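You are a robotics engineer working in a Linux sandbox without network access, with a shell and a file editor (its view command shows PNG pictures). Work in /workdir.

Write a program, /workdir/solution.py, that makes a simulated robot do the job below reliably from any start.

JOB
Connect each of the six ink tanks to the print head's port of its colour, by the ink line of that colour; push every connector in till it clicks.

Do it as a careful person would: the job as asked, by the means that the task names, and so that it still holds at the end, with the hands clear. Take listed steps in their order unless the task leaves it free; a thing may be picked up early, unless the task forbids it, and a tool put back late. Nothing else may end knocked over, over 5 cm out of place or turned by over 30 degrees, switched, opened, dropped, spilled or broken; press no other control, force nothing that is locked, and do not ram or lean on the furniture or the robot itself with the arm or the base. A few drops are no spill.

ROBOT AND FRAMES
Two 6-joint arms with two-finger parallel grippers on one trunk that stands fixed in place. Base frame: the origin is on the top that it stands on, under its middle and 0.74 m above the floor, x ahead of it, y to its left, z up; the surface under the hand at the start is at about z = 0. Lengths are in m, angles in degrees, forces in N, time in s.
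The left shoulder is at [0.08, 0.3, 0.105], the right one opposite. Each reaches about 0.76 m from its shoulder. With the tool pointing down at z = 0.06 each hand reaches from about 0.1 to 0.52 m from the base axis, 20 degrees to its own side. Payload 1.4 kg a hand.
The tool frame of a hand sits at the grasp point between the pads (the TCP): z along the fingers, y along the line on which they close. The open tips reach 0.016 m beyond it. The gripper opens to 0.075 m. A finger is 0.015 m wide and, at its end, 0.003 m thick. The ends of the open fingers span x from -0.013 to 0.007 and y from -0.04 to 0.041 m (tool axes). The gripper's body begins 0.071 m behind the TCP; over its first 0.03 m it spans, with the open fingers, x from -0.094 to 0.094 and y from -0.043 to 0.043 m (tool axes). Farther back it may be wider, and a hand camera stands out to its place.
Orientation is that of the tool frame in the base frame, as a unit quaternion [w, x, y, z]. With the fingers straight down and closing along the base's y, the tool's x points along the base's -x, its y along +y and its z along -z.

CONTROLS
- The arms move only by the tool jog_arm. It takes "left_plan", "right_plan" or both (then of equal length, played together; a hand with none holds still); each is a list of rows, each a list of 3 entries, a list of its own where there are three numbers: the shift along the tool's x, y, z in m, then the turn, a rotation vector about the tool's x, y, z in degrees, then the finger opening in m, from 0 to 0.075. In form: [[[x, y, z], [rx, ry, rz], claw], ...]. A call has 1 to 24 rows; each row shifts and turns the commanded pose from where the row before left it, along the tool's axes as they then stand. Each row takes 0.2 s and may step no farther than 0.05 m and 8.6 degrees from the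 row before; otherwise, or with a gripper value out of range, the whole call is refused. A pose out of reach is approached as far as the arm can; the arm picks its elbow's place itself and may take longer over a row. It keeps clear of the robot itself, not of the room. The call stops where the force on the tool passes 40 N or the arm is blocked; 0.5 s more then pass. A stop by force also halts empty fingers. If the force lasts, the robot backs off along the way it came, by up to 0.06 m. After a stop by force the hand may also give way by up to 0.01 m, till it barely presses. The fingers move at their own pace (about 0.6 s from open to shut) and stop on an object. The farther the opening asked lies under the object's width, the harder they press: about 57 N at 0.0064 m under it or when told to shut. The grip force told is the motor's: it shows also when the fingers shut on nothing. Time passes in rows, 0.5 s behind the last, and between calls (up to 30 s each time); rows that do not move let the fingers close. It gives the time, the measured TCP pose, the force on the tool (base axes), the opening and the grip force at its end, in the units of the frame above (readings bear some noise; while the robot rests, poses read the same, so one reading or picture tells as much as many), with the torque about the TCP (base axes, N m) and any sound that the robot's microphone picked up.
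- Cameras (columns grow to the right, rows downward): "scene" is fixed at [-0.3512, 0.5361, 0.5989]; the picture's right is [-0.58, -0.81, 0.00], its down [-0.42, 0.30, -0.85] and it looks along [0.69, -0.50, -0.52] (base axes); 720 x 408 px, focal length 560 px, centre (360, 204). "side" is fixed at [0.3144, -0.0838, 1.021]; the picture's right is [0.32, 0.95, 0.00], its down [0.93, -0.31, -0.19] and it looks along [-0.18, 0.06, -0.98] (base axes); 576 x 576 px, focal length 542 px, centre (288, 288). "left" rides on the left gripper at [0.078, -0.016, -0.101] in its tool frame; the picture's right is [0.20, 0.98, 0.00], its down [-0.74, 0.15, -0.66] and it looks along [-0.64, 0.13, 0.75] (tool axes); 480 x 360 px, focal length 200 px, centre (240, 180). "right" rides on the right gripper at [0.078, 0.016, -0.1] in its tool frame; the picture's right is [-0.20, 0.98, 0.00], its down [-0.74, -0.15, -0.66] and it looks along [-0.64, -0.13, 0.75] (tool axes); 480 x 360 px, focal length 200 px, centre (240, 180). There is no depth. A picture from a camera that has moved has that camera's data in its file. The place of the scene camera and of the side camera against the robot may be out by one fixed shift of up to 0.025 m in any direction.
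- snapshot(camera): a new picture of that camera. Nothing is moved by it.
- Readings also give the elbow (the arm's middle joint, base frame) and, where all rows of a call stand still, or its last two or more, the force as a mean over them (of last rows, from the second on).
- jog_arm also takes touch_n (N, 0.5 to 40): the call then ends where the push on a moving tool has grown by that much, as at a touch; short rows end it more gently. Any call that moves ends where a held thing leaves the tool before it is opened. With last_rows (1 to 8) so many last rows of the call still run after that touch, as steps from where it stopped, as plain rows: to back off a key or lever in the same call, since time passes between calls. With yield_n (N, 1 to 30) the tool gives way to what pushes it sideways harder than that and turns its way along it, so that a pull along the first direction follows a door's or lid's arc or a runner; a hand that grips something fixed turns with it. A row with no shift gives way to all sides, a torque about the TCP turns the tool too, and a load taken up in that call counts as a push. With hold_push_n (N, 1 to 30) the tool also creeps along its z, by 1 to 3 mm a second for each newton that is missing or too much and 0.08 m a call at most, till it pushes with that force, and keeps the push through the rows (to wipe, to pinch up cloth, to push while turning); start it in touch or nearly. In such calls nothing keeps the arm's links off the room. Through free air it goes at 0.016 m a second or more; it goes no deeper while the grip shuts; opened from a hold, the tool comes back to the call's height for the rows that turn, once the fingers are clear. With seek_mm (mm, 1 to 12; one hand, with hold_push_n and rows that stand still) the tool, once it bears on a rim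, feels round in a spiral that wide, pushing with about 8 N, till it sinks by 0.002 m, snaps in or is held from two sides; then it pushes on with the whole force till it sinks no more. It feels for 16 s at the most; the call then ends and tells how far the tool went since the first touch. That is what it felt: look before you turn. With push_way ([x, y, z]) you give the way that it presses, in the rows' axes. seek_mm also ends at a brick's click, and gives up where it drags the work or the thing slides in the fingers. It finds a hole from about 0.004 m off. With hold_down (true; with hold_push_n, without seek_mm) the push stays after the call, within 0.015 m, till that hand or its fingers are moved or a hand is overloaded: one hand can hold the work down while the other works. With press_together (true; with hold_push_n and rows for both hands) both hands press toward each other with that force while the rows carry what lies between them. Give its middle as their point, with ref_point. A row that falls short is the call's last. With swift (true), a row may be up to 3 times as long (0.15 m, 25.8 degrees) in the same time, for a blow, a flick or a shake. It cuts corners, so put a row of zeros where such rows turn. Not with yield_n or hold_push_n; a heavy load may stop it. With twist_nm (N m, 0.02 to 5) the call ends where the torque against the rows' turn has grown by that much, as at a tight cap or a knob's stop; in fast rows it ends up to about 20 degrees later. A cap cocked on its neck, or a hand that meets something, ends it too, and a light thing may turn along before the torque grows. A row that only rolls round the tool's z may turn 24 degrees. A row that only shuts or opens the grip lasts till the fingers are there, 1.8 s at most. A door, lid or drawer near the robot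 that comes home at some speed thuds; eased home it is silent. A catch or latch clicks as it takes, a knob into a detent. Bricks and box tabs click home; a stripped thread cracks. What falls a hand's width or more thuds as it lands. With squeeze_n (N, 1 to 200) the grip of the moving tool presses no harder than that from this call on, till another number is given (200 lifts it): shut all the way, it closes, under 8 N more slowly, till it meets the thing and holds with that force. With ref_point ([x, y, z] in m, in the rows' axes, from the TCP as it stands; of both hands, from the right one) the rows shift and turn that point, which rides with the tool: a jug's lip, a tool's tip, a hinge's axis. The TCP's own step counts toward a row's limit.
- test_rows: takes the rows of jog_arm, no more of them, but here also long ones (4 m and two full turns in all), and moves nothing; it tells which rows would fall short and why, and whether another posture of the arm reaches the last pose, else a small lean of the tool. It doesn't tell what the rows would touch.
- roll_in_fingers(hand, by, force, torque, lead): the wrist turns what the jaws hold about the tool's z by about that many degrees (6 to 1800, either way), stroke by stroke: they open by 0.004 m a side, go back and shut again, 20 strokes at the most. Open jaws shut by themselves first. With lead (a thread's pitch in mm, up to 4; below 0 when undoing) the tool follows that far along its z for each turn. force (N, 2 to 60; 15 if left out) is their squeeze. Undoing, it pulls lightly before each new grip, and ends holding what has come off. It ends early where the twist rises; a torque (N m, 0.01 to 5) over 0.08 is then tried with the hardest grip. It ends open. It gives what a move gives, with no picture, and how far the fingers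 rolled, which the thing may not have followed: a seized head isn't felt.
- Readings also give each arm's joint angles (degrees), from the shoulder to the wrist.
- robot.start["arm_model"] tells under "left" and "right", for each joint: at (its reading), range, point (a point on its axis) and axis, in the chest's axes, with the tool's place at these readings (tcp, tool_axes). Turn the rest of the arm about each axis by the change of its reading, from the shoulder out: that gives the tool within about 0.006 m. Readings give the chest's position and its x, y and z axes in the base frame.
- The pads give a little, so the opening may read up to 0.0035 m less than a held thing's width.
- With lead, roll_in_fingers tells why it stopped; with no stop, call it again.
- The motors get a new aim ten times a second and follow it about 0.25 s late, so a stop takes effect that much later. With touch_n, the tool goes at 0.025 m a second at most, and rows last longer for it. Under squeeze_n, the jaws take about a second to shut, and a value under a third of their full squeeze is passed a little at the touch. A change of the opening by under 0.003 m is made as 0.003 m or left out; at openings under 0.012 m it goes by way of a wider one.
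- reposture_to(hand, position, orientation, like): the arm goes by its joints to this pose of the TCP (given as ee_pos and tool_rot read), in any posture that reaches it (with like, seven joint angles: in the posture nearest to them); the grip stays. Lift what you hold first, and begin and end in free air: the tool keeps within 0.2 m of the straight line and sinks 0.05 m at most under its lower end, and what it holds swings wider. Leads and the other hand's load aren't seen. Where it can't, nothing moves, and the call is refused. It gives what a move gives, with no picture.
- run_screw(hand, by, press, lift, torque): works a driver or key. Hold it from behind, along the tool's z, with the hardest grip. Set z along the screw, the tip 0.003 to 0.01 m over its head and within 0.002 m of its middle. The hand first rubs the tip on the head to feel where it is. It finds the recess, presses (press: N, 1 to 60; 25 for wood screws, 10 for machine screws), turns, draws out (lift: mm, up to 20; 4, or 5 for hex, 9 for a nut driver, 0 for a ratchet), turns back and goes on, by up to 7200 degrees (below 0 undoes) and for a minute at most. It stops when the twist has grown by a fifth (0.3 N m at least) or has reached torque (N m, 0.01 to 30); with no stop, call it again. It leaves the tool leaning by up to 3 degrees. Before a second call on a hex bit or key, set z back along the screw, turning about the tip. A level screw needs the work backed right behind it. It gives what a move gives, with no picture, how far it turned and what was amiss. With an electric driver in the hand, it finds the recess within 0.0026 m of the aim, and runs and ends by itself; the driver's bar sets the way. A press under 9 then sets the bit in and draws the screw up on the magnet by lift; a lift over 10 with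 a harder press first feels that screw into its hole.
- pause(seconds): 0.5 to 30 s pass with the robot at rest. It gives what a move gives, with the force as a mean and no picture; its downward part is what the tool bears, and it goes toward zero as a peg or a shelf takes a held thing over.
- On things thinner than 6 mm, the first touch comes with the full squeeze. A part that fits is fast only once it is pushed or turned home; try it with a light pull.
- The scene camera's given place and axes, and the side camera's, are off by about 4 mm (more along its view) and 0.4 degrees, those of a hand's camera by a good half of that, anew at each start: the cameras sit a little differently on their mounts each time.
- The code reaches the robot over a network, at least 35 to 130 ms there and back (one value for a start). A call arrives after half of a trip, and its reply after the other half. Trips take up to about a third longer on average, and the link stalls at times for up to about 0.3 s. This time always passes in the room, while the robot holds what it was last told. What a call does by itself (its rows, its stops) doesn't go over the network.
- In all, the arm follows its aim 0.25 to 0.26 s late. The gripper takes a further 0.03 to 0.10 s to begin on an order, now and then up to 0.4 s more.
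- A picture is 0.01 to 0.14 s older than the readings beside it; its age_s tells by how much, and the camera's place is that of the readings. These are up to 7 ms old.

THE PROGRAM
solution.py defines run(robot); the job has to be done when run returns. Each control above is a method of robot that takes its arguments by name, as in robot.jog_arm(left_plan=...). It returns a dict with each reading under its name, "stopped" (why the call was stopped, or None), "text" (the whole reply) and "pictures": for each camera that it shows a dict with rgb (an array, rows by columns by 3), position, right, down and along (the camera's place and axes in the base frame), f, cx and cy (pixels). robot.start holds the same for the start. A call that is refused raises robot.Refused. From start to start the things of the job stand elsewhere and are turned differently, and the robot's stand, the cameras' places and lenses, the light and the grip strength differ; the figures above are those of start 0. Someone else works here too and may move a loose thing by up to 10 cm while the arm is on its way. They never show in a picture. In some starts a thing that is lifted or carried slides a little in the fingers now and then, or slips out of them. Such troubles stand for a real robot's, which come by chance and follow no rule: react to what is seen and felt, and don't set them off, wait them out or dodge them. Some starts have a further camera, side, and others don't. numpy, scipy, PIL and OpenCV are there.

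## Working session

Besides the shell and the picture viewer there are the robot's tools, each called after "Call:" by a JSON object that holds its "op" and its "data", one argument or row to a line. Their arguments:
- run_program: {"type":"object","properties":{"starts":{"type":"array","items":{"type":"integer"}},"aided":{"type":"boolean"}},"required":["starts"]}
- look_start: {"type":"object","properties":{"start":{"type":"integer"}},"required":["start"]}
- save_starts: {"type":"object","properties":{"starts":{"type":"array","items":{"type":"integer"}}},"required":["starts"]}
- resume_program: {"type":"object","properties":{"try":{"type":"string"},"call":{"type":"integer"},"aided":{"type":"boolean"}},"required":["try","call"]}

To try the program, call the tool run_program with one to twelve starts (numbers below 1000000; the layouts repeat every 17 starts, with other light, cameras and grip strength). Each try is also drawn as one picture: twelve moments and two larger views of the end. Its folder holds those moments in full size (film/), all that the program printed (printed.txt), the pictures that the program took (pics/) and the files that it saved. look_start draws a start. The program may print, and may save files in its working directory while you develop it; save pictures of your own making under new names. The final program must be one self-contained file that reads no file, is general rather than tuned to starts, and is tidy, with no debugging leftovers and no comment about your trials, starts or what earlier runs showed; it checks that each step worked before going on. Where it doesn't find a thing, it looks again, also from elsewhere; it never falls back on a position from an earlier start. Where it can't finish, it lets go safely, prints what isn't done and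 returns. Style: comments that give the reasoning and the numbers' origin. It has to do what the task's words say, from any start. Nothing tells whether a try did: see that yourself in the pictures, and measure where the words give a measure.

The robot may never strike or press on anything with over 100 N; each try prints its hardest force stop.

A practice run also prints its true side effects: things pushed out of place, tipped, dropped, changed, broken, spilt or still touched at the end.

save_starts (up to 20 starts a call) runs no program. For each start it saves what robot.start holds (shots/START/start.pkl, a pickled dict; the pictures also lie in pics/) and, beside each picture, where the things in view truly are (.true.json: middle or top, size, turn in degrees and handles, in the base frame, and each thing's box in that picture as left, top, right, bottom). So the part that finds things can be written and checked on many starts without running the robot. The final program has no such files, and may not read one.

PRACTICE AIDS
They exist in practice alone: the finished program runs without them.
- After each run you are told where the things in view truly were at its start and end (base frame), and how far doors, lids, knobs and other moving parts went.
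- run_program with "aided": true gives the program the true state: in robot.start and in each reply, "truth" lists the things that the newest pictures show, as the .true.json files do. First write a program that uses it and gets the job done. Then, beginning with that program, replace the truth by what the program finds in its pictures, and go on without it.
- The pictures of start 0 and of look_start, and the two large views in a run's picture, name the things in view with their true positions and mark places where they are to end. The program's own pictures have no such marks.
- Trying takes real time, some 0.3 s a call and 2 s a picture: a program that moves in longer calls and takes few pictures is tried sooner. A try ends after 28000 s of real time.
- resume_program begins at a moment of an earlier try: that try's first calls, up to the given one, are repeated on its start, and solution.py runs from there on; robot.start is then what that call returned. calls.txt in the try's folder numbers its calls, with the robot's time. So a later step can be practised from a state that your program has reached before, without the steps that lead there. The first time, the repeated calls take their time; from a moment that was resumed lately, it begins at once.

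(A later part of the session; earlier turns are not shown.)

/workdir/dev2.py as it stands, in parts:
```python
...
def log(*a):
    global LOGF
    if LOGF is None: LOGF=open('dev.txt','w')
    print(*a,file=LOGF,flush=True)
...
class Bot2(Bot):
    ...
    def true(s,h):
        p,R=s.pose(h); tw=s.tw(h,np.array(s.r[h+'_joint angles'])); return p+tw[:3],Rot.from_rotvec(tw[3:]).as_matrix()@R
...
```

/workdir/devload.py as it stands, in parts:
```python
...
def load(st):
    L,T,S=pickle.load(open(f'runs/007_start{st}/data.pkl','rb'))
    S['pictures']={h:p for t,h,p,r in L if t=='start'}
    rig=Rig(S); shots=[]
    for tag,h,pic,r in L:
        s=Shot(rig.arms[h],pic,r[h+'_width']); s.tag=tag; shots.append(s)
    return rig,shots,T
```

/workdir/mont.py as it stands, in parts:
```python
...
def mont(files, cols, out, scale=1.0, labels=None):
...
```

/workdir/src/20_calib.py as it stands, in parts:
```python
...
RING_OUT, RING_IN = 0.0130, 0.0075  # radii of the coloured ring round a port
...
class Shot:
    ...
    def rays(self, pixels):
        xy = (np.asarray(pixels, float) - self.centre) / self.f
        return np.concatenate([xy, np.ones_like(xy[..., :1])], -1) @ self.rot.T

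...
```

```bash
cd /workdir && cat src/20_calib.py src/30_ports.py devload.py t2.py
```

```text
# --------------------------------------------------------------------------- self-calibration

PORT_PITCH = 0.046   # centre to centre, on both boxes; measured in pictures
PORT_Z = 0.040       # height of the ports over the table
RING_OUT, RING_IN = 0.0130, 0.0075  # radii of the coloured ring round a port

# What the motors' readings miss, joint by joint, as mean and spread in degrees: a fixed
# offset, the sag per N m of weight, and the backlash that the weight takes up. The last row
# is the camera's seat on its mount (mm, degrees).
ERROR_MEAN = np.array([[0.0] * 6, [0.0, 0.06, 0.1, 0.4, 0.4, 0.3], [0.0, 0.2, 0.1, 0.4, 0.1, 0.3], [0.0] * 6])
ERROR_SPREAD = np.array([[2.0] * 6, [0.01, 0.1, 0.15, 0.6, 0.6, 0.6], [0.01, 0.5, 0.5, 0.8, 0.5, 0.8],
                         [3.0, 3.0, 3.0, 0.3, 0.3, 0.3]])
ERROR_UNIT = np.array([[np.pi / 180] * 6] * 3 + [[0.001] * 3 + [np.pi / 180] * 3])
PLAY = np.radians([0.15, 0.1, 0.1, 0.2, 0.3, 0.5])  # what differs from one picture to the next


def camera_axes(picture):
    axes = np.array([picture["right"], picture["down"], picture["along"]]).T
    return Rotation.from_matrix(axes).as_matrix()


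def read_pose(reply, hand):
    w, x, y, z = reply[hand + "_tool_rot"]
    return np.array(reply[hand + "_ee_pos"]), Rotation.from_quat([x, y, z, w]).as_matrix()


class Arm:
    """An arm's chain, its camera's mount and the estimate of its reading errors."""

    def __init__(self, start, hand):
        self.hand = hand
        self.chain = Chain(start["arm_model"][hand], np.array(start["chest position"]))
        pos, rot = read_pose(start, hand)
        picture = start["pictures"][hand]
        self.mount_pos = rot.T @ (np.array(picture["position"]) - pos)
        self.mount_rot = rot.T @ camera_axes(picture)
        self.errors = ERROR_MEAN * ERROR_UNIT

    def error_terms(self, q):
        torque = self.chain.weight_torques(q)
        return np.array([np.ones(6), torque, np.tanh(torque / 0.1)])

    def joint_error(self, q):
        return (self.error_terms(q) * self.errors[:3]).sum(0)

    def camera_in_tool(self):
        return self.mount_pos + self.errors[3, :3], turn(self.errors[3, 3:]) @ self.mount_rot


class Shot:
    """A hand camera's picture with the best estimate of where it was taken from."""

    def __init__(self, arm, picture, opening):
        self.arm, self.opening = arm, opening
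        self.rgb = np.ascontiguousarray(picture["rgb"], dtype=np.uint8)
        self.f = picture["f"]
        self.centre = np.array([picture["cx"], picture["cy"]]) - 0.5
        rot = camera_axes(picture) @ arm.mount_rot.T
        self.q = arm.chain.joints(np.array(picture["position"]) - rot @ arm.mount_pos, rot)
        self.terms = arm.error_terms(self.q)
        self.rings = []  # (box, slot, pixel, 2 x 2 weight)
        self.tips = []   # (point in tool axes, pixel)
        self.place()

    def place(self, play=0.0):
        self.true_q = self.q + (self.terms * self.arm.errors[:3]).sum(0) + play
        self.tool_pos, self.tool_rot = self.arm.chain.pose(self.true_q)
        pos, rot = self.arm.camera_in_tool()
        self.pos, self.rot = self.tool_pos + self.tool_rot @ pos, self.tool_rot @ rot

    def from_tool(self, points):
        return self.tool_pos + points @ self.tool_rot.T

    def depth(self, points):
        return (points - self.pos) @ self.rot[:, 2]

    def project(self, points):
        local = (points - self.pos) @ self.rot
        return self.centre + self.f * local[..., :2] / np.maximum(local[..., 2:], 1e-3)

    def rays(self, pixels):
        xy = (np.asarray(pixels, float) - self.centre) / self.f
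        return np.concatenate([xy, np.ones_like(xy[..., :1])], -1) @ self.rot.T

    def on_plane(self, pixels, point, normal):
        rays = self.rays(pixels)
        return self.pos + rays * (((point - self.pos) @ normal) / (rays @ normal))[..., None]

    def inside(self, pixels, border=0):
        height, width = self.rgb.shape[:2]
        return ((pixels >= border) & (pixels <= [width - 1 - border, height - 1 - border])).all(-1)

    def slope(self, point):
        """2 x 3: how a point's pixel moves with the point."""
        x, y, z = (point - self.pos) @ self.rot
        return self.f / z * np.array([[1, 0, -x / z], [0, 1, -y / z]]) @ self.rot.T

    def camera_slope(self, point):
        """2 x 6: how a point's pixel moves with a shift and a turn of the camera."""
        slope = self.slope(point)
        return np.hstack([-slope, np.cross(slope, point - self.pos)])


def sample(image, pixels, outside=0.0):
    """Bilinear values of an image at any array of pixels."""
    grid = np.clip(pixels, -9, 9999).astype(np.float32).reshape(-1, pixels.shape[-2], 2)
    values = cv2.remap(image, grid, None, cv2.INTER_LINEAR, borderValue=(outside,) * 4)
    return values.reshape(pixels.shape[:-1] + image.shape[2:])


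class Rig:
    """Both arms' errors and the two rows of ports, fitted to every picture that shows ports.

    Box 0 is the one on the robot's left, box 1 the one on its right; slots count from the
    left. A box is (x, y, yaw) of the middle of its row of ports.
    """

    def __init__(self, start):
        self.arms = {hand: Arm(start, hand) for hand in SIDE}
        self.boxes = None
        self.colours = None  # [box][slot]
        self.shots = []

    def port(self, box, slot):
        x, y, yaw = self.boxes[box]
        return np.array([x, y, PORT_Z]) + (2.5 - slot) * PORT_PITCH * level(yaw + np.pi / 2)

    def inward(self, box):
        return level(self.boxes[box, 2])

    def ring_rows(self, shot):
        """Weighted pixel errors of a picture's rings, and their slopes by joints and unknowns."""
        first = 24 * (shot.arm.hand == "right")
        joints = shot.arm.chain.jacobian(shot.true_q, shot.pos)
        mount = np.kron(np.eye(2), shot.tool_rot)
        errors, by_joint, by_unknown = [], [], []
        for box, slot, pixel, weight in shot.rings:
            port = self.port(box, slot)
            by_camera = weight @ shot.camera_slope(port)
            row = np.zeros((2, 54))
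            row[:, first:first + 18] = np.hstack([by_camera @ joints * term for term in shot.terms])
            row[:, first + 18:first + 24] = by_camera @ mount
            swing = -(2.5 - slot) * PORT_PITCH * self.inward(box)
            row[:, 48 + 3 * box:51 + 3 * box] = weight @ shot.slope(port) @ np.c_[np.eye(3)[:, :2], swing]
            errors.append(weight @ (pixel - shot.project(port)))
            by_joint.append(by_camera @ joints)
            by_unknown.append(row)
        return np.concatenate(errors), np.vstack(by_joint), np.vstack(by_unknown)

    @staticmethod
    def own_play(errors, by_joint, play=PLAY):
        """A picture's own joint play, and a weight for each row that mutes stray rings."""
        weight = np.ones(len(errors))
        for _ in range(4):
            rows = by_joint * weight[:, None]
            found = np.linalg.solve(rows.T @ rows + np.diag(play**-2.0), rows.T @ (errors * weight))
            left = ((errors - by_joint @ found).reshape(-1, 2) ** 2).sum(1)
            weight = np.repeat((1 + left / 6) ** -0.5, 2)
        return found, weight

    def settle(self, shot, play=PLAY):
        """Place one picture by the model and its own rings."""
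        shot.place()
        if shot.rings:
            shot.place(self.own_play(*self.ring_rows(shot)[:2], play)[0])

    def solve(self, rounds=2):
        """Gauss-Newton over all pictures, each one's own play taken out."""
        arms = list(self.arms.values())
        mean, spread = np.tile((ERROR_MEAN * ERROR_UNIT).ravel(), 2), np.tile((ERROR_SPREAD * ERROR_UNIT).ravel(), 2)
        for _ in range(rounds):
            now = np.concatenate([arm.errors.ravel() for arm in arms])
            normal = np.diag(np.r_[spread**-2.0, np.ones(6)])
            pull = np.r_[(mean - now) / spread**2, np.zeros(6)]
            for shot in self.shots:
                shot.place()
                if shot.rings:
                    errors, by_joint, rows = self.ring_rows(shot)
                    weight = self.own_play(errors, by_joint)[1]
                    errors, by_joint, rows = errors * weight, by_joint * weight[:, None], rows * weight[:, None]
                    information = np.linalg.inv(np.eye(len(errors)) + (by_joint * PLAY**2) @ by_joint.T)
                    normal += rows.T @ information @ rows
                    pull += rows.T @ information @ errors
                first = 24 * (shot.arm.hand == "right") + 18
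                for point, pixel in shot.tips:
                    tip = shot.from_tool(point)
                    rows = shot.camera_slope(tip) @ np.kron(np.eye(2), shot.tool_rot) / TIP_NOISE
                    normal[first:first + 6, first:first + 6] += rows.T @ rows
                    pull[first:first + 6] += rows.T @ (pixel - shot.project(tip)) / TIP_NOISE
            step = np.linalg.solve(normal, pull)
            for arm, change in zip(arms, step[:48].reshape(2, 4, 6)):
                arm.errors = arm.errors + change
            self.boxes = self.boxes + step[48:].reshape(2, 3)
        for shot in self.shots:
            self.settle(shot)
TIP_NOISE = 0.5
# --------------------------------------------------------------------------- seeing the ports

# Hue of each ink's colour in degrees, after white balance; black has none.
HUES = {"cyan": 198, "magenta": 330, "yellow": 49, "orange": 22, "green": 135}
COLOURS = list(HUES) + ["black"]


def hue_and_saturation(rgb):
    hsv = cv2.cvtColor(np.asarray(rgb, np.float32).reshape(-1, 1, 3), cv2.COLOR_RGB2HSV)
    return hsv[:, 0, 0].reshape(np.shape(rgb)[:-1]), hsv[:, 0, 1].reshape(np.shape(rgb)[:-1])


def colour_name(rgb):
    """The ink colour of a value that is given as a fraction of the white beside it."""
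    hue, _ = hue_and_saturation(rgb)
    if np.ptp(rgb) < 0.17:
        return "black"
    return min(HUES, key=lambda name: abs((hue - HUES[name] + 180) % 360 - 180))


def bullseyes(shot):
    """Whole port marks in a picture, wherever they are: (pixel, width in pixels, colour).

    In the smallest of the three channels every ink colour is dark, so each mark is a dark
    ring round a light disc round a dark dot.
    """
    big = cv2.resize(shot.rgb, None, fx=2, fy=2, interpolation=cv2.INTER_CUBIC)
    grey = big.min(2).astype(np.float32)
    white = cv2.blur(cv2.dilate(grey, np.ones((41, 41), np.uint8)), (21, 21))
    found = []
    for fraction in (0.55, 0.45, 0.68):
        dark = (grey < fraction * white).astype(np.uint8)
        outlines, tree = cv2.findContours(dark, cv2.RETR_TREE, cv2.CHAIN_APPROX_NONE)
        for outer, (_, _, child, _) in zip(outlines, tree[0] if outlines else []):
            if child < 0 or tree[0][child][2] < 0 or len(outer) < 40 or len(outlines[child]) < 16:
                continue
            middle, size, angle = cv2.fitEllipse(outer)
            inner_middle, inner_size, _ = cv2.fitEllipse(outlines[child])
            if (abs(-cv2.contourArea(outer, True) / (np.pi / 4 * np.prod(size)) - 1) > 0.03
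                    or not 0.45 < np.sqrt(np.prod(inner_size) / np.prod(size)) < 0.72
                    or np.hypot(*np.subtract(middle, inner_middle)) > 0.08 * min(size)):
                continue
            pixel = (np.array(inner_middle) - 0.5) / 2
            if any(np.hypot(*(pixel - other[0])) < 4 for other in found):
                continue
            circle = level(np.arange(24) * np.pi / 12)[:, :2] * size / 2 @ about(2, np.radians(angle))[:2, :2].T
            ring, face = (np.median(sample(big, (middle + k * circle)[None])[0], 0) for k in (0.8, 1.2))
            found.append((pixel, max(size) / 2, colour_name(ring / np.maximum(face, 1))))
    return found


def find_boxes(rig, shots):
    """First places and colour order of the twelve ports; False unless all were seen."""
    marks = [(shot, *mark) for shot in shots for mark in bullseyes(shot)]
    if len(marks) < 24:
        return False
    # A mark's apparent width tells its depth; the fronts face the robot.
    front = np.median([(shot.pos + shot.rays(pixel) * shot.f * 2 * RING_OUT / width)[0]
                       for shot, pixel, width, _ in marks])
    across = np.array([1.0, 0.0, 0.0])
    spots = np.array([shot.on_plane(pixel, front * across, across) for shot, pixel, _, _ in marks])
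    # The unfitted cameras scatter a port by up to about 0.03 m; ports of one colour are much
    # farther apart. So each colour gives two heaps, one on each box.
    heaps = {}
    for colour in COLOURS:
        left = [i for i, mark in enumerate(marks) if mark[3] == colour and abs(spots[i, 2] - PORT_Z) < 0.06]
        pair = []
        while left and len(pair) < 2:
            y = spots[left, 1]
            middle = y[np.argmax((np.abs(y[:, None] - y) < 0.025).sum(1))]
            pair.append([i for i in left if abs(spots[i, 1] - middle) < 0.045])
            left = [i for i in left if abs(spots[i, 1] - middle) > 0.08]
        if len(pair) < 2:
            return False
        for box, heap in enumerate(sorted(pair, key=lambda heap: -np.median(spots[heap, 1]))):
            heaps[box, colour] = heap
    # Each picture's own shift is taken out before the heaps are put in order.
    place = {key: np.median(spots[heap, 1]) for key, heap in heaps.items()}
    for _ in range(5):
        shift = {}
        for key, heap in heaps.items():
            for i in heap:
                shift.setdefault(id(marks[i][0]), []).append(spots[i, 1] - place[key])
        place = {key: np.median([spots[i, 1] - np.median(shift[id(marks[i][0])]) for i in heap])
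                 for key, heap in heaps.items()}
    order = [sorted(COLOURS, key=lambda colour: -place[box, colour]) for box in (0, 1)]
    rows = np.array([[place[box, colour] for colour in order[box]] for box in (0, 1)])
    if np.abs(np.diff(rows) + PORT_PITCH).max() > 0.4 * PORT_PITCH:
        return False
    rig.colours = order
    rig.boxes = np.array([[front, row.mean(), 0.0] for row in rows])
    for shot in shots:
        shot.rings = []
    for (box, colour), heap in heaps.items():
        for i in heap:
            marks[i][0].rings.append((box, order[box].index(colour), marks[i][1], np.eye(2) / 0.7))
    rig.shots = list(shots)
    rig.solve(8)
    for shot in shots:
        measure_rings(rig, shot)
    rig.solve(3)
    return True


def steepest(profiles, radii, near, sign):
    """For each radial profile, the radius and height of its best step within 3 mm of near."""
    step = sign * (profiles[:, 8:] - profiles[:, :-8])
    middle = radii[4:-4]
    step = np.where(np.abs(middle - near) < 0.003, np.maximum(step, 0), 0)
    weight = np.maximum(step - 0.6 * step.max(1, keepdims=True), 0)
    return (weight * middle).sum(1) / (weight.sum(1) + 1e-9), step.max(1)


def ring_offset(shot, grey, middle, axes):
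    """Where a ring lies in its face against this guess, from whatever part of its two edges shows.

    Returns the offset and its information matrix, or None.
    """
    spokes = level(np.arange(48) * np.pi / 24)[:, :2]
    radii = np.arange(0.003, 0.0181, 0.00025)
    pixels = shot.project(middle + (spokes @ axes)[:, None] * radii[:, None])
    profiles = sample(grey, pixels)
    seen = shot.inside(pixels).all(1)
    if seen.sum() < 16:
        return None
    white = np.percentile(profiles[seen, -4], 80)
    ring = profiles[:, np.searchsorted(radii, (RING_IN + RING_OUT) / 2)]
    rows, misses = [], []
    for near, sign in ((RING_OUT, 1), (RING_IN, -1)):
        radius, height = steepest(profiles, radii, near, sign)
        good = seen & (height > 0.25 * white) & (ring < 0.6 * white)
        rows.append(spokes[good])
        misses.append(radius[good] - near)
    rows, misses = np.vstack(rows), np.concatenate(misses)
    if len(rows) < 30:
        return None
    grid = np.mgrid[-8:9, -8:9].reshape(2, -1).T * 0.0003
    offset = grid[np.argmax((np.abs(grid @ rows.T - misses) < 0.0005).sum(1))]
    for _ in range(3):
        fits = np.abs(rows @ offset - misses) < 0.0006
        if fits.sum() < 30:
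            return None
        offset = np.linalg.lstsq(rows[fits], misses[fits], rcond=None)[0]
    return offset, rows[fits].T @ rows[fits] / 48


def measure_rings(rig, shot, play=PLAY):
    """Measure the rings that a picture shows, hidden in part or not, and place it by them."""
    grey = shot.rgb.min(2).astype(np.float32)
    shift = np.zeros(2)
    for _ in range(2):
        shot.rings = []
        for box in (0, 1):
            axes = np.array([level(rig.boxes[box, 2] + np.pi / 2), UP])
            for slot in range(6):
                port = rig.port(box, slot)
                facing = unit(port - shot.pos) @ rig.inward(box)
                depth = shot.depth(port)
                if depth < 0.04 or facing < 0.35 or depth > 0.45 * facing or not shot.inside(shot.project(port)):
                    continue
                found = ring_offset(shot, grey, port, axes)
                if found is not None:
                    offset, information = found
                    to_face = np.linalg.inv(shot.slope(port) @ axes.T)
                    scale = shot.f / depth
                    # A whole ring is good to about 0.2 pixels.
                    weight = np.linalg.cholesky(information + 1e-6 * np.eye(2)).T @ to_face * scale * facing / 0.2
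                    shot.rings.append((box, slot, shot.project(port + offset @ axes), weight))
        rig.settle(shot, play)
import pickle,glob,time,sys
for f in sorted(glob.glob('src/[0-7]*.py')): exec(compile(open(f).read(),f,'exec'))
np.set_printoptions(precision=4,suppress=True,linewidth=200)
DATA=[1,3,4,6,10,11,12,13,14,16]
def load(st):
    L,T,S=pickle.load(open(f'runs/007_start{st}/data.pkl','rb'))
    S['pictures']={h:p for t,h,p,r in L if t=='start'}
    rig=Rig(S); shots=[]
    for tag,h,pic,r in L:
        s=Shot(rig.arms[h],pic,r[h+'_width']); s.tag=tag; shots.append(s)
    return rig,shots,T
exec(open('devload.py').read())
for st in DATA:
    rig,shots,T=load(st); t=time.time()
    ok=find_boxes(rig,[s for s in shots if not s.tag.startswith('pre')])
    if not ok: print(st,'FAIL'); continue
    E=np.concatenate([rig.ring_rows(s)[0] for s in rig.shots if s.rings])
    P=np.array([s.true_q-s.q-s.arm.joint_error(s.q) for s in rig.shots if len(s.rings)>3])
    print(st,'%.1fs'%(time.time()-t),[''.join(c[0] for c in o) for o in rig.colours],rig.boxes.ravel(),'n',len(E)//2,'rms %.2f'%np.sqrt(np.mean(E**2)),'play',np.degrees(P.std(0)).round(2))
```

```bash
cd /workdir && python3 - <<'E'
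import re
p='src/30_ports.py'; s=open(p).read()
s=s.replace("found.append((pixel, max(size) / 2, colour_name","found.append((pixel, np.sqrt(np.prod(size)) / 2, colour_name")
s=s.replace("(pixel, width in pixels, colour)","(pixel, mean width in pixels, colour)")
s=s.replace("""    # A mark's apparent width tells its depth; the fronts face the robot.
    front = np.median([(shot.pos + shot.rays(pixel) * shot.f * 2 * RING_OUT / width)[0]
                       for shot, pixel, width, _ in marks])
""","""    # A mark's apparent area tells its depth, since the fronts face the robot.
    fronts = []
    for shot, pixel, width, _ in marks:
        ray = shot.rays(pixel)
        fronts.append(shot.pos[0] + ray[0] * shot.f * 2 * RING_OUT * np.sqrt(abs(ray[0])) / width)
    front = np.median(fronts)
""")
open(p,'w').write(s)
p='src/20_calib.py'; s=open(p).read()
s=s.replace("RING_OUT, RING_IN = 0.0130, 0.0075","RING_OUT, RING_IN = 0.0140, 0.0080")
s=s.replace("\nTIP_NOISE = 0.5","")
s=s.replace("PLAY = np.radians","TIP_NOISE = 0.5  # pixels\nPLAY = np.radians")
open(p,'w').write(s)
E
python3 t2.py
```

```text
1 1.1s ['cmybog', 'mcbygo'] [ 0.4347  0.1719  0.0161  0.4396 -0.1579  0.0166] n 75 rms 0.30 play [0.02 0.02 0.01 0.02 0.04 0.15]
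3 1.1s ['cmybog', 'mcbygo'] [ 0.4259  0.1766  0.0281  0.4349 -0.153   0.0269] n 82 rms 0.28 play [0.06 0.01 0.01 0.05 0.1  0.11]
4 1.1s ['cmybog', 'mcbygo'] [ 0.4542  0.1121  0.001   0.4541 -0.2178  0.0003] n 77 rms 0.28 play [0.02 0.02 0.01 0.04 0.08 0.08]
6 1.0s ['cmybog', 'mcbygo'] [ 0.4448  0.1222  0.0135  0.45   -0.2077  0.0172] n 72 rms 0.25 play [0.05 0.03 0.02 0.05 0.09 0.08]
10 1.0s ['cmybog', 'mcbygo'] [ 0.4304  0.0686  0.0134  0.4346 -0.2612  0.016 ] n 75 rms 0.25 play [0.03 0.02 0.01 0.02 0.07 0.09]
11 1.0s ['cmybog', 'mcbygo'] [ 0.4526  0.2584 -0.0139  0.4476 -0.0715 -0.0156] n 73 rms 0.19 play [0.03 0.01 0.01 0.03 0.06 0.1 ]
12 1.0s ['cmybog', 'mcbygo'] [ 0.4375 -0.0279  0.0182  0.443  -0.3576  0.0165] n 67 rms 0.29 play [0.04 0.03 0.03 0.07 0.07 0.11]
13 1.1s ['cmybog', 'mcbygo'] [ 0.4474  0.1508 -0.0272  0.4381 -0.1787 -0.0283] n 80 rms 0.27 play [0.03 0.01 0.01 0.03 0.05 0.12]
14 1.1s ['cmybog', 'mcbygo'] [ 0.4331  0.0597 -0.0165  0.4273 -0.2699 -0.0176] n 77 rms 0.28 play [0.02 0.01 0.01 0.03 0.06 0.11]
16 1.1s ['cmybog', 'mcbygo'] [ 0.4382  0.2106 -0.0178  0.4327 -0.1191 -0.0158] n 86 rms 0.24 play [0.02 0.01 0.01 0.02 0.04 0.1 ]
```

```bash
cd /workdir && ls shots/1 shots/1/pics | head -30; python3 - <<'E'
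import json,glob
T=json.load(open(sorted(glob.glob('/workdir/shots/1/pics/*side*.true.json')+glob.glob('/workdir/shots/1/pics/*scene*.true.json'))[0]))
print(type(T))
for t in (T if isinstance(T,list) else T.get('things',T)): print(json.dumps(t)[:330])
E
```

```text
shots/1:
pics
start.pkl

shots/1/pics:
000_left.json
000_left.png
000_left.true.json
000_right.json
000_right.png
000_right.true.json
000_scene.json
000_scene.png
000_scene.true.json
000_side.json
000_side.png
000_side.true.json
<class 'dict'>
{"name": "yellow ink line", "centre": [0.164, -0.073, 0.003], "corners": [[0.178, 0.156, 0.008], [0.149, -0.303, 0.008], [0.149, -0.303, 0.008], [0.178, 0.156, 0.008]], "top_z": 0.008, "box": [314, 200, 343, 339]}
{"name": "yellow connector", "centre": [0.18, 0.179, 0.008], "size": [0.015, 0.015, 0.05], "yaw": -4.0, "tilt": 90, "foot_top_z": [0.0, 0.015], "box": [339, 191, 347, 202]}
{"name": "yellow connector", "centre": [0.147, -0.326, 0.008], "size": [0.015, 0.015, 0.05], "yaw": -4.0, "tilt": 90, "foot_top_z": [0.0, 0.015], "box": [304, 338, 321, 371]}
{"name": "green ink line", "centre": [0.339, 0.146, 0.004], "corners": [[0.324, 0.375, 0.008], [0.324, 0.375, 0.008], [0.367, -0.082, 0.008], [0.367, -0.082, 0.008]], "top_z": 0.008, "box": [405, 167, 465, 253]}
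{"name": "green connector", "centre": [0.322, 0.398, 0.008], "size": [0.015, 0.015, 0.05], "yaw": 4.0, "tilt": 90, "foot_top_z": [0.0, 0.015], "box": [400, 160, 408, 169]}
{"name": "green connector", "centre": [0.372, -0.104, 0.008], "size": [0.015, 0.015, 0.05], "yaw": 14.0, "tilt": 90, "foot_top_z": [0.0, 0.015], "box": [464, 251, 482, 269]}
{"name": "cyan ink line", "centre": [0.255, 0.087, 0.003], "corners": [[0.265, 0.317, 0.008], [0.245, -0.142, 0.008], [0.245, -0.142, 0.008], [0.265, 0.317, 0.008]], "top_z": 0.008, "box": [381, 174, 390, 271]}
{"name": "cyan connector", "centre": [0.266, 0.34, 0.008], "size": [0.015, 0.015, 0.05], "yaw": -3.0, "tilt": 90, "foot_top_z": [0.0, 0.015], "box": [378, 167, 385, 177]}
{"name": "cyan connector", "centre": [0.244, -0.165, 0.008], "size": [0.015, 0.015, 0.05], "yaw": -3.0, "tilt": 90, "foot_top_z": [0.0, 0.015], "box": [384, 271, 395, 292]}
{"name": "orange ink line", "centre": [0.292, 0.008, 0.004], "corners": [[0.28, 0.237, 0.008], [0.28, 0.237, 0.008], [0.305, -0.22, 0.008], [0.305, -0.22, 0.008]], "top_z": 0.008, "box": [391, 186, 443, 299]}
{"name": "orange connector", "centre": [0.279, 0.26, 0.008], "size": [0.015, 0.015, 0.05], "yaw": 3.0, "tilt": 90, "foot_top_z": [0.0, 0.015], "box": [386, 178, 395, 189]}
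{"name": "orange connector", "centre": [0.303, -0.243, 0.008], "size": [0.015, 0.015, 0.05], "yaw": -6.0, "tilt": 90, "foot_top_z": [0.0, 0.015], "box": [436, 298, 449, 324]}
{"name": "black ink line", "centre": [0.292, -0.051, 0.003], "corners": [[0.322, 0.177, 0.008], [0.266, -0.278, 0.008], [0.266, -0.278, 0.008], [0.322, 0.177, 0.008]], "top_z": 0.008, "box": [406, 195, 419, 325]}
{"name": "black connector", "centre": [0.325, 0.2, 0.008], "size": [0.015, 0.015, 0.05], "yaw": -7.0, "tilt": 90, "foot_top_z": [0.0, 0.015], "box": [412, 187, 419, 198]}
{"name": "black connector", "centre": [0.266, -0.301, 0.008], "size": [0.015, 0.015, 0.05], "yaw": 0.0, "tilt": 90, "foot_top_z": [0.0, 0.015], "box": [411, 325, 427, 354]}
{"name": "magenta ink line", "centre": [0.347, 0.019, 0.003], "corners": [[0.348, 0.249, 0.008], [0.348, 0.249, 0.008], [0.349, -0.21, 0.008], [0.349, -0.21, 0.008]], "top_z": 0.008, "box": [423, 184, 474, 295]}
```

```bash
cd /workdir && cat devlib.py dev2.py e4.py | head -300; cat mont.py showlog.py
```

```text
import numpy as np, time, pickle, math
from scipy.spatial.transform import Rotation as Rot
np.set_printoptions(precision=4,suppress=True,linewidth=200)
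def toolR(yaw,tilt,roll=0):
    return (Rot.from_euler('z',yaw,degrees=True)*Rot.from_euler('x',roll,degrees=True)*Rot.from_euler('y',-tilt,degrees=True)).as_matrix()@np.diag([-1.,1,-1])
def q2R(q): return Rot.from_quat([q[1],q[2],q[3],q[0]]).as_matrix()
def R2q(R):
    x,y,z,w=Rot.from_matrix(R).as_quat(); return [float(w),float(x),float(y),float(z)]
class Bot:
    def __init__(s,robot):
        s.rb=robot; s.r=dict(robot.start); s.w={'left':s.r['left_width'],'right':s.r['right_width']}; s.log=[]
    def pose(s,h): return np.array(s.r[h+'_ee_pos']),q2R(s.r[h+'_tool_rot'])
    def upd(s,r):
        s.r=r; return r
    def rows(s,h,p,R,w,step=0.04,ang=7):
        p0,R0=s.pose(h); rv=Rot.from_matrix(R0.T@R).as_rotvec(); d=np.array(p)-p0
        n=max(1,int(math.ceil(max(np.linalg.norm(d)/step,np.degrees(np.linalg.norm(rv))/ang))))
        out=[]
        for k in range(n):
            Rk=R0@Rot.from_rotvec(rv*k/n).as_matrix()
            out.append([[float(v) for v in Rk.T@d/n],[float(v) for v in np.degrees(rv/n)],float(w)])
        return out
    def move(s,h,p,R,w=None,step=0.04,ang=7,**kw):
        if w is not None: s.w[h]=w
        rows=s.rows(h,p,R,s.w[h],step,ang)
        while rows:
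            r=s.upd(s.rb.jog_arm(**{h+'_plan':rows[:24]},**kw)); rows=rows[24:]
            if r['stopped']: break
        return r
    def grip(s,h,w,**kw):
        s.w[h]=w; return s.upd(s.rb.jog_arm(**{h+'_plan':[[[0,0,0],[0,0,0],w]]},**kw))
    def repo(s,h,p,R,**kw):
        return s.upd(s.rb.reposture_to(hand=h,position=[float(v) for v in p],orientation=R2q(R),**kw))
    def snap(s,c,tag=''):
        pic=s.rb.snapshot(camera=c)['pictures'][c]
        s.log.append((tag,c,pic,{k:v for k,v in s.r.items() if k!='pictures'})); return pic
    def show(s,h,tag=''):
        p,R=s.pose(h); r=s.r
        ex={k:v for k,v in r.items() if not k.startswith(('left_','right_','chest','text','pictures','stopped','time_s','truth')) and 'joints allow' not in k}
        print(tag,'t',r['time_s'],'p',p,'tilt %.1f yaw %.1f'%(np.degrees(np.arctan2(-R[2,0],R[2,2]*-1)),np.degrees(np.arctan2(-R[0,1],R[1,1]))),'F',r[h+'_ft_force'],'w',r[h+'_width'],'q',r[h+'_joint angles'],r['stopped'],ex)
    def save(s): pickle.dump(s.log,open('log.pkl','wb'))
LOGF=None
def log(*a):
    global LOGF
    if LOGF is None: LOGF=open('dev.txt','w')
    print(*a,file=LOGF,flush=True)
def grav(A,q):
    p,R,J,P=A.fk(q,True)
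    masses=[(1.2,(P[1]+P[2])/2,1),(0.9,(P[2]+P[3])/2,2),(0.4,P[4],3),(0.4,P[5],4),(0.6,p+R@np.array([-0.04,0,-0.08]),5)]
    t=np.zeros(6)
    for m,c,l in masses:
        for j in range(l+1): t[j]+=np.cross(c-P[j],[0,0,-9.81*m])@J[3:,j]
    return t,J,p,R
CAL={'left':np.array([[-1.40,-0.42,0.90,-0.35,-0.82,1.40],[0.00,0.05,-0.01,0.45,0.78,0.34],[-0.00,0.31,0.10,0.72,0.08,1.58]]),
 'right':np.array([[2.53,-0.55,1.07,-2.82,3.79,2.80],[0.00,0.06,-0.06,0.36,0.31,-0.08],[0.00,0.17,0.11,-0.20,0.14,-0.21]])}
class Bot2(Bot):
    def __init__(s,robot):
        super().__init__(robot)
        s.A={h:Arm(robot.start['arm_model'][h],np.array(robot.start['chest position'])) for h in ('left','right')}
    def tw(s,h,q):
        t,J,p,R=grav(s.A[h],q); c=CAL[h]; return J@np.radians(c[0]+c[1]*t+c[2]*np.tanh(t/0.1))
    def true(s,h):
        p,R=s.pose(h); tw=s.tw(h,np.array(s.r[h+'_joint angles'])); return p+tw[:3],Rot.from_rotvec(tw[3:]).as_matrix()@R
    def toread(s,h,p,R):
        q,e=s.A[h].ik(np.array(p),R,s.r[h+'_joint angles'],200); tw=s.tw(h,q)
        if e>1e-3: log('IK',e,q)
        return np.array(p)-tw[:3],Rot.from_rotvec(-tw[3:]).as_matrix()@R
    def go(s,h,p,R,w=None,n=1,**kw):
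        for _ in range(n): r=s.move(h,*s.toread(h,p,R),w,**kw)
        return r
    def jump(s,h,p,R): return s.repo(h,*s.toread(h,p,R))
    def show(s,h,tag=''):
        p,R=s.true(h); r=s.r
        ex={k:v for k,v in r.items() if not k.startswith(('left_','right_','chest','text','pictures','stopped','time_s','truth')) and 'joints allow' not in k}
        log(tag,'t',r['time_s'],'p',p,'tilt %.1f yaw %.1f'%(np.degrees(np.arctan2(-R[2,0],R[2,2]*-1)),np.degrees(np.arctan2(-R[0,1],R[1,1]))),'F',r[h+'_ft_force'],'w',r[h+'_width'],r[h+'_finger_force'],(r['stopped'] or '')[:70],ex or '')
    def conn(s,name,near):
        T=[t for t in s.rb.snapshot(camera='side')['truth']+s.rb.snapshot(camera='scene')['truth'] if t['name']==name+' connector']
        return min(T,key=lambda t:np.hypot(t['centre'][0]-near[0],t['centre'][1]-near[1])) if T else None
def hd(a): return np.array([np.cos(np.radians(a)),np.sin(np.radians(a)),0])
def run(robot):
    b=Bot(robot); rng=np.random.default_rng(int(robot.start['pictures']['scene']['position'][0]*1e4)%1000)
    A={h:Arm(robot.start['arm_model'][h],np.array(robot.start['chest position'])) for h in ('left','right')}
    T={}
    def note(tr):
        for t in tr:
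            if 'connector' in t['name']: T[(t['name'].split()[0],t['centre'][1]>-9 and round(t['centre'][1],2))]=t
    def snap(h,tag):
        r=robot.snapshot(camera=h); note(r['truth']); b.log.append((tag,h,r['pictures'][h],{k:v for k,v in b.r.items() if k!='pictures'}))
    def ok(h,p,R):
        q,e=A[h].ik(np.array(p),R,A[h].at,100); return e<1e-3 and np.min(np.minimum(q-A[h].rng[:,0],A[h].rng[:,1]-q)[A[h].J])>3
    def goto(h,p,R):
        try: b.repo(h,p,R); return True
        except robot.Refused as ex: log('refused',h,p); return False
    note(robot.start['truth'])
    for h,sg in (('left',1),('right',-1)):
        b.log.append(('start',h,robot.start['pictures'][h],{k:v for k,v in b.r.items() if k!='pictures'}))
        b.move(h,[0.27,sg*0.3,0.15],toolR(0,15))
    for h,sg in (('left',1),('right',-1)):
        b.grip(h,0.075)
        if goto(h,[0.27,sg*0.42,0.10],toolR(sg*30,0)): snap(h,'tips')
        b.grip(h,0.0)
        for x,y,z,yaw,tilt in [(0.29,0.36,0.16,0,8),(0.18,0.36,0.14,0,8),(0.18,0.10,0.14,0,0),(0.29,0.10,0.16,0,8),(0.30,0.0,0.10,0,42),(0.27,0.08,0.10,55,30),(0.32,0.2,0.08,0,42),(0.30,0.34,0.10,-55,35)]:
            if goto(h,[x,sg*y,z],toolR(sg*yaw,tilt)): snap(h,'survey')
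        b.grip(h,0.035); n=0
        for k,t in sorted(T.items(),key=lambda kv:rng.random()):
            c=np.array(t['centre'])
            if c[1]*sg<-0.05 or n>=5: continue
            other=[u for u in T.values() if u['name']==t['name'] and u is not t]
            head=t['yaw']+90*(np.sign(c[1]-other[0]['centre'][1]) if other else sg)
            for dy,tilt in ((0,42),(-sg*25,42),(180,0),(0,10)):
                R=toolR(head+dy,tilt); p=c+[0,0,0.07]
                if ok(h,p,R) and c[0]<0.35 and np.hypot(c[0]-0.06,abs(c[1])-0.3)>0.15 and goto(h,p,R):
                    snap(h,'pre %s %d %d'%(k[0],dy,tilt)); n+=1; break
        goto(h,[0.25,sg*0.42,0.17],toolR(0,15))
    pickle.dump((b.log,list(T.values()),{k:v for k,v in robot.start.items() if k!='pictures'}),open('data.pkl','wb'))
import cv2, numpy as np, sys
def mont(files, cols, out, scale=1.0, labels=None):
    ims=[]
    for i,f in enumerate(files):
        im=cv2.imread(f) if isinstance(f,str) else f
        if im is None: continue
        im=cv2.resize(im,None,fx=scale,fy=scale,interpolation=cv2.INTER_AREA if scale<1 else cv2.INTER_CUBIC)
        if labels: cv2.putText(im,str(labels[i]),(5,20),0,0.6,(0,255,255),2)
        ims.append(im)
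    h=max(i.shape[0] for i in ims); w=max(i.shape[1] for i in ims)
    rows=(len(ims)+cols-1)//cols
    M=np.zeros((rows*h,cols*w,3),np.uint8)
    for k,im in enumerate(ims):
        M[(k//cols)*h:(k//cols)*h+im.shape[0],(k%cols)*w:(k%cols)*w+im.shape[1]]=im
    cv2.imwrite(out,M)
import sys,pickle
from mont import *
L=pickle.load(open(sys.argv[1]+'/log.pkl','rb'))
idx=eval(sys.argv[2]) if len(sys.argv)>2 else range(len(L))
idx=[i for i in idx if i<len(L)]
sc=float(sys.argv[3]) if len(sys.argv)>3 else 0.8
ims=[cv2.resize(L[i][2]['rgb'][...,::-1],(480,360)) if L[i][1] in('side','scene') else L[i][2]['rgb'][...,::-1].copy() for i in idx]
mont(ims,4 if sc<0.9 else 3,'viz/a.png',sc,[f'{i} {L[i][0]}' for i in idx])
```

```bash
cd /workdir && cat > t4.py <<'E'
exec(open('devload.py').read())
from mont import mont
rig,shots,T=load(int(sys.argv[1]))
idx=eval(sys.argv[2]); sc=float(sys.argv[3])
idx=[i for i in idx if i<len(shots)]
mont([shots[i].rgb[...,::-1].copy() for i in idx],4 if sc<0.9 else 3,'viz/a.png',sc,[f'{i} {shots[i].tag}' for i in idx])
E
python3 t4.py 1 "range(2,17)" 0.85
```

```text
(no output)
```

View /workdir/viz/a.png

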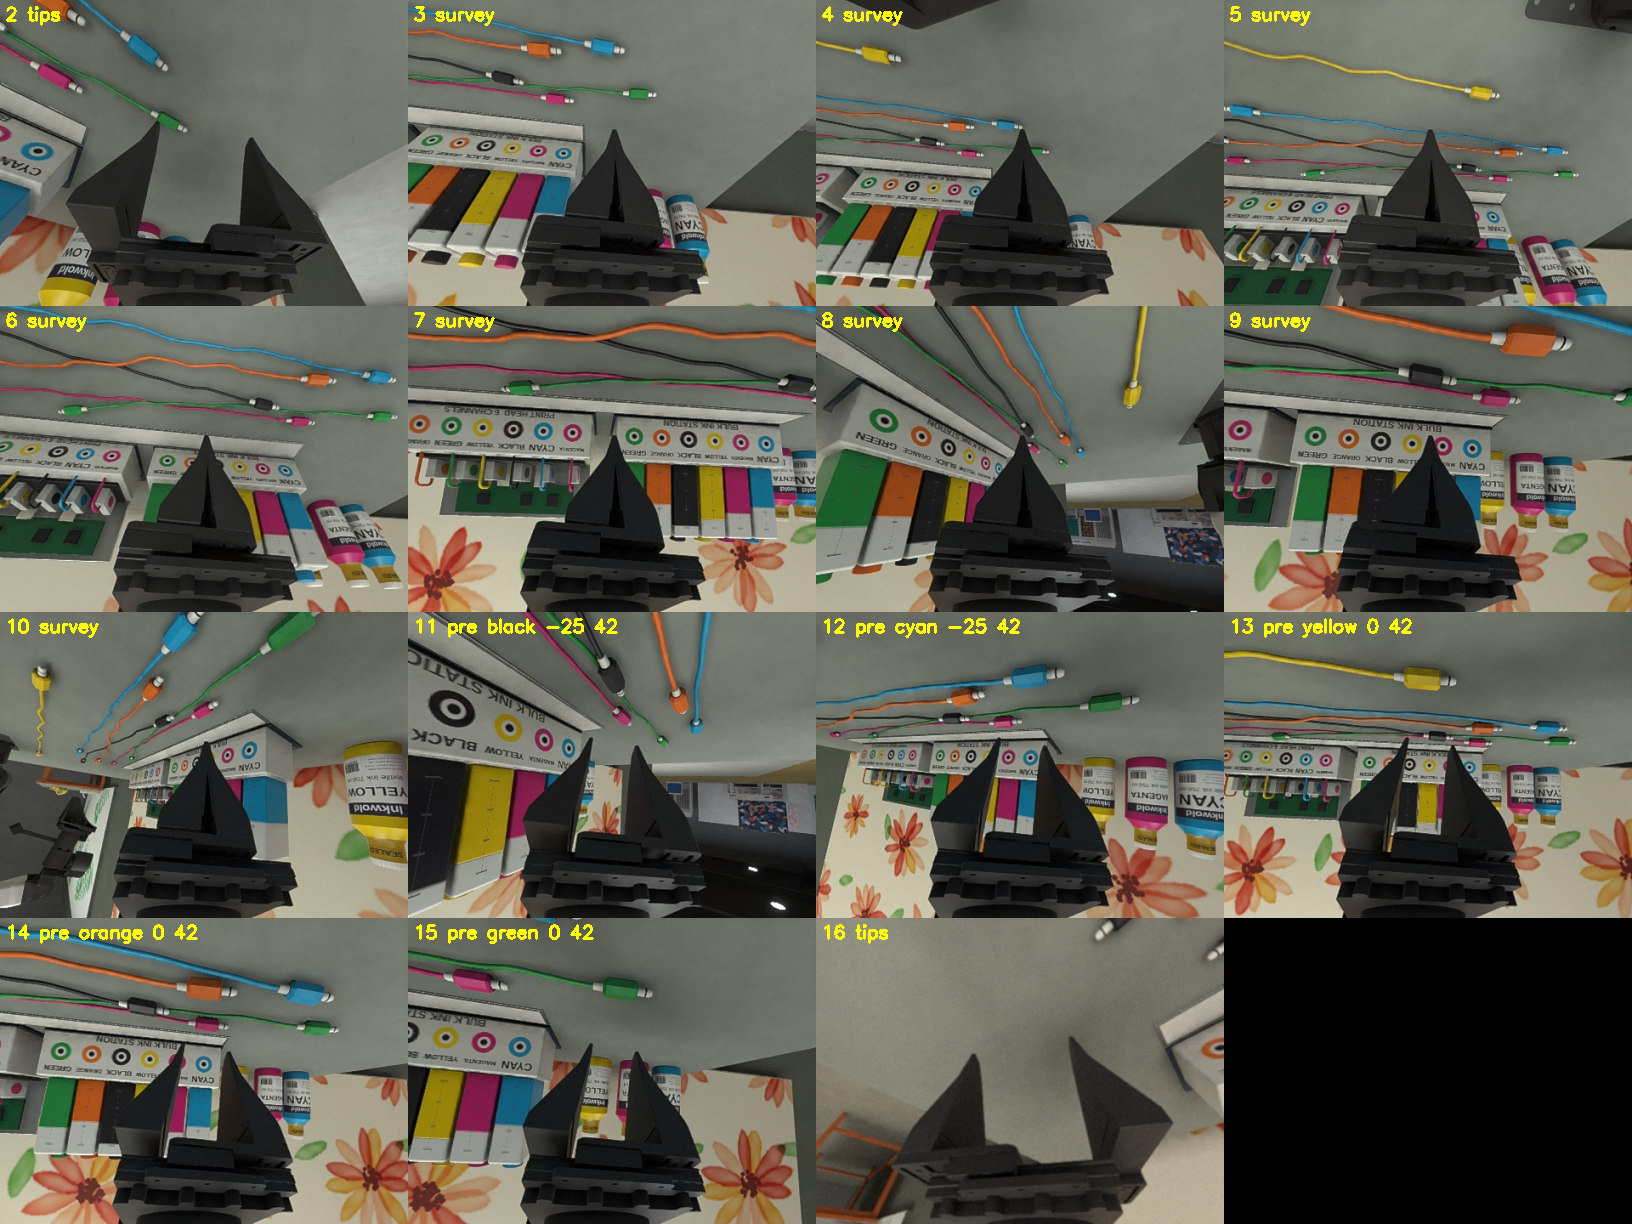

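View /workdir/start0/pics/000_scene.png

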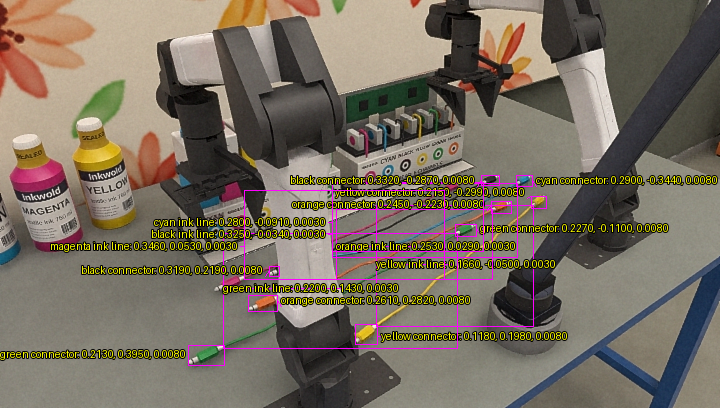

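```bash
cd /workdir && python3 - <<'E'
import pickle
L=pickle.load(open('runs/006_start5/log.pkl','rb'))
print([(i,l[0],l[1]) for i,l in enumerate(L)])
import cv2,numpy as np
from mont import mont
ims=[]
for n in ('016','023','030'):
    im=cv2.imread(f'runs/003_start5/pics/{n}_left.png'); ims.append(im[40:220,120:360])
for l in L:
    if l[1]=='left': ims.append(l[2]['rgb'][40:220,120:360,::-1].copy())
mont(ims[:9],3,'viz/a.png',2.4)
E
cat runs/006_start5/dev.txt | cut -c1-260 | head -40; cat e3.py
```

```text
[(0, 'above', 'left'), (1, 'touch', 'left'), (2, 'grip', 'left'), (3, 'lift', 'left'), (4, 'pre', 'left'), (5, 'watch', 'right'), (6, 't', 'left'), (7, 'watch', 'right'), (8, 's', 'left'), (9, 'watch', 'right'), (10, 'watch', 'right'), (11, 'after', 'left'), (12, 'watch', 'right'), (13, '', 'side'), (14, 'above2', 'left'), (15, 'grip2', 'left'), (16, '', 'side'), (17, 'down2', 'left'), (18, 'open2', 'left'), (19, 'up2', 'left')]
above t 4.8 p [0.3308 0.2884 0.0736] tilt 42.9 yaw 84.3 F [-2.6, 1.5, -0.9] w 0.04 0.0  
near t 6.7 p [0.3314 0.2896 0.0276] tilt 43.3 yaw 84.0 F [-1.4, 1.1, 0.5] w 0.04 0.0  
touch t 8.6 p [0.3322 0.2894 0.011 ] tilt 43.7 yaw 83.8 F [-1.0, 0.1, 0.6] w 0.04 0.0 stopped in row 7 (left hand): the force on the tool changed by as much 
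up t 9.5 p [0.3318 0.2885 0.0113] tilt 43.0 yaw 83.9 F [1.1, -1.6, -1.8] w 0.04 0.1  
grip t 10.6 p [0.3314 0.2879 0.0113] tilt 43.2 yaw 83.7 F [-0.1, -0.6, 0.0] w 0.014 58.9  
lift t 11.7 p [0.3301 0.2883 0.0745] tilt 42.3 yaw 84.2 F [0.6, -1.8, -2.7] w 0.014 59.1  
pre t 17.4 p [0.3941 0.1025 0.0371] tilt 42.8 yaw 0.9 F [2.0, -1.3, -0.1] w 0.014 59.3  
watch t 21.2 p [ 0.3834 -0.0319  0.0595] tilt 39.4 yaw 64.7 F [1.5, -0.1, 1.6] w 0.075 0.1  
touch t 22.9 p [0.3993 0.1038 0.0355] tilt 42.1 yaw 0.8 F [2.2, -0.4, -0.3] w 0.014 59.2 stopped in row 4 (left hand): the force on the tool changed by as much 
seek t 40.5 p [0.4054 0.108  0.0425] tilt 36.4 yaw -2.1 F [-15.7, 6.2, -1.4] w 0.014 58.7  {'the left tool went since the first touch': [0.001, 0.0038, 0.0063]}
time_s: 40.5
left_ee_pos: [0.4087, 0.0981, 0.0515]
left_tool_rot: [0.33, 0.049, 0.942, 0.038]
left_ft_force: [-15.7, 6.2, -1.4]
left_mean force: [-12.34, 0.11, -1.96]
left_wrist_torque: [-0.1, 0.19, 0.05]
left_width: 0.014
left_finger_force: 58.7
left_joint angles: [37.4, 12.6, 0.0, 112.4, 23.7, 114.3, 24.6]
left_elbow: [0.122, 0.253, 0.3631]
right_ee_pos: [0.3849, -0.0414, 0.0629]
right_tool_rot: [0.278, -0.511, 0.789, 0.199]
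right_ft_force: [0.0, -0.4, -0.5]
right_mean force: [0.06, -0.24, 0.08]
right_wrist_torque: [0.01, 0.01, -0.02]
right_width: 0.075
right_finger_force: 0.1
right_joint angles: [32.3, 12.1, 0.0, 110.9, 22.9, 67.7, -26.7]
right_elbow: [0.124, -0.2598, 0.363]
left joints allow a turn about the tool's z of: [60.0, -90.0]
the left tool went since the first touch: [0.001, 0.0038, 0.0063]
chest position: [-0.0, 0.0001, 0.105]
chest axes: [[1.0, 0.0, 0.0], [0.0, 1.0, 0.0], [0.0, 0.0, 1.0]]
open t 41.7 p [0.4167 0.0971 0.0481] tilt 39.9 yaw -0.8 F [-15.8, -1.0, -3.3] w 0.0347 0.1  
{'name': 'black connector', 'centre': [0.335, 0.2, 0.008], 'size': [0.015, 0.015, 0.05], 'yaw': -3.0, 'tilt': 90, 'foot_top_z': [0.0, 0.015]}
touch t 55.6 p [0.3346 0.201  0.0122] tilt 0.1 yaw -93.1 F [0.1, 0.6, 0.7] w 0.04 0.0 stopped in row 6 (left hand): the force on the tool changed by as much 
grip t 57.4 p [0.3357 0.1997 0.0128] tilt 0.2 yaw -93.0 F [3.0, -1.4, 1.8] w 0.014 58.8  
turned t 60.8 p [0.331  0.1389 0.0453] tilt -0.2 yaw -154.0 F [-2.2, 1.4, -1.3] w 0.014 58.8  
down t 62.5 p [0.3294 0.1388 0.0246] tilt -0.4 yaw -154.3 F [1.0, -0.4, 0.7] w 0.014 59.1  {'left hand out of reach, approached as far as the arm can': 'row 1 (row 1: joint 6 at its end (1 is at the shoulder); short by 0.011 m and 1.0 degrees)'}
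{'name': 'black connector', 'centre': [0.334, 0.15, 0.008], 'size': [0.015, 0.015, 0.05], 'yaw': -49.0, 'tilt': 90, 'foot_top_z': [0.0, 0.015]}
def run(robot):
    b=Bot2(robot); Z=np.array([0,0,1.]); h='left'; TH=43
    c=np.array([0.332,0.297,0.0075]); head=84
    b.go(h,[0.28,0.28,0.15],toolR(30,15),0.04)
    R=toolR(head,TH); g=c-0.003*hd(head)-R[:,2]*0.008
    b.go(h,g+0.06*Z,R,n=2); b.show(h,'above'); b.snap(h,'above')
    b.go(h,g+0.015*Z,R,n=2); b.show(h,'near'); 
    b.go(h,g-0.012*Z,R,step=0.004,touch_n=5); b.show(h,'touch'); b.snap(h,'touch')
    p,_=b.true(h); b.go(h,np.r_[g[:2],p[2]+0.001],R); b.show(h,'up')
    b.grip(h,0); b.show(h,'grip'); b.snap(h,'grip')
    b.go(h,g+0.06*Z,R); b.show(h,'lift'); b.snap(h,'lift')
    port=np.array([0.4366,0.1721,0.0334])+(2.5-4)*0.046*hd(91.25); n=hd(1.25)
    R=toolR(1.25,TH); dz=p[2]+0.001-0.0075
    pre=port-n*0.045+dz*Z
    b.go(h,pre+0.05*Z-0.03*n,R); b.go(h,pre,R,n=3); b.show(h,'pre'); b.snap(h,'pre')
    b.go('right',[0.33,-0.2,0.16],toolR(20,20),0.075)
    b.go('right',[0.385,-0.03,0.06],toolR(65,40)); b.show('right','watch'); b.snap('right','watch')
    way=[float(v) for v in b.true(h)[1].T@n]
    b.go(h,pre+0.03*n,R,step=0.005,touch_n=5); b.show(h,'touch'); b.snap(h,'t'); b.snap('right','watch')
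    r=b.upd(robot.jog_arm(left_plan=[[[0,0,0],[0,0,0],0]]*6,hold_push_n=25,seek_mm=5,push_way=way)); b.show(h,'seek'); log(r['text'])
    b.snap(h,'s'); b.snap('right','watch')
    b.grip(h,0.035); b.show(h,'open'); b.snap('right','watch')
    p,_=b.true(h); b.go(h,p+0.05*Z-0.02*n,R); b.snap(h,'after'); b.snap('right','watch')
    b.go('right',[0.30,-0.3,0.16],toolR(0,20),0.04)
    b.snap('side')
    # re-lay: black left end, reversed grasp
    t=b.conn('black',(0.335,0.2)); log(t); c=np.array(t['centre']); head=90+t['yaw']
    b.go(h,[0.30,0.2,0.12],toolR(-20,10),0.04)
    R=toolR(head-180,0); g=c+0.009*Z
    b.go(h,g+0.06*Z,R,n=2); b.snap(h,'above2'); b.go(h,g+0.012*Z,R,n=2); b.go(h,g-0.012*Z,R,step=0.004,touch_n=5); b.show(h,'touch')
    p,_=b.true(h); b.go(h,np.r_[g[:2],p[2]+0.001],R); b.grip(h,0); b.show(h,'grip'); b.snap(h,'grip2')
    b.go(h,g+0.03*Z,R); R=toolR(25-180,0); g2=np.array([0.33,0.14,p[2]+0.001])
    b.go(h,g2+0.03*Z,R); b.show(h,'turned'); b.snap('side'); b.go(h,g2,R,n=2); b.show(h,'down'); b.snap(h,'down2')
    b.grip(h,0.04); b.snap(h,'open2'); b.go(h,g2+0.08*Z,R); b.snap(h,'up2')
    b.go(h,[0.28,0.35,0.15],toolR(0,15)); log(b.conn('black',g2)); robot.pause(seconds=5); log(b.conn('black',g2))
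    b.save()
```

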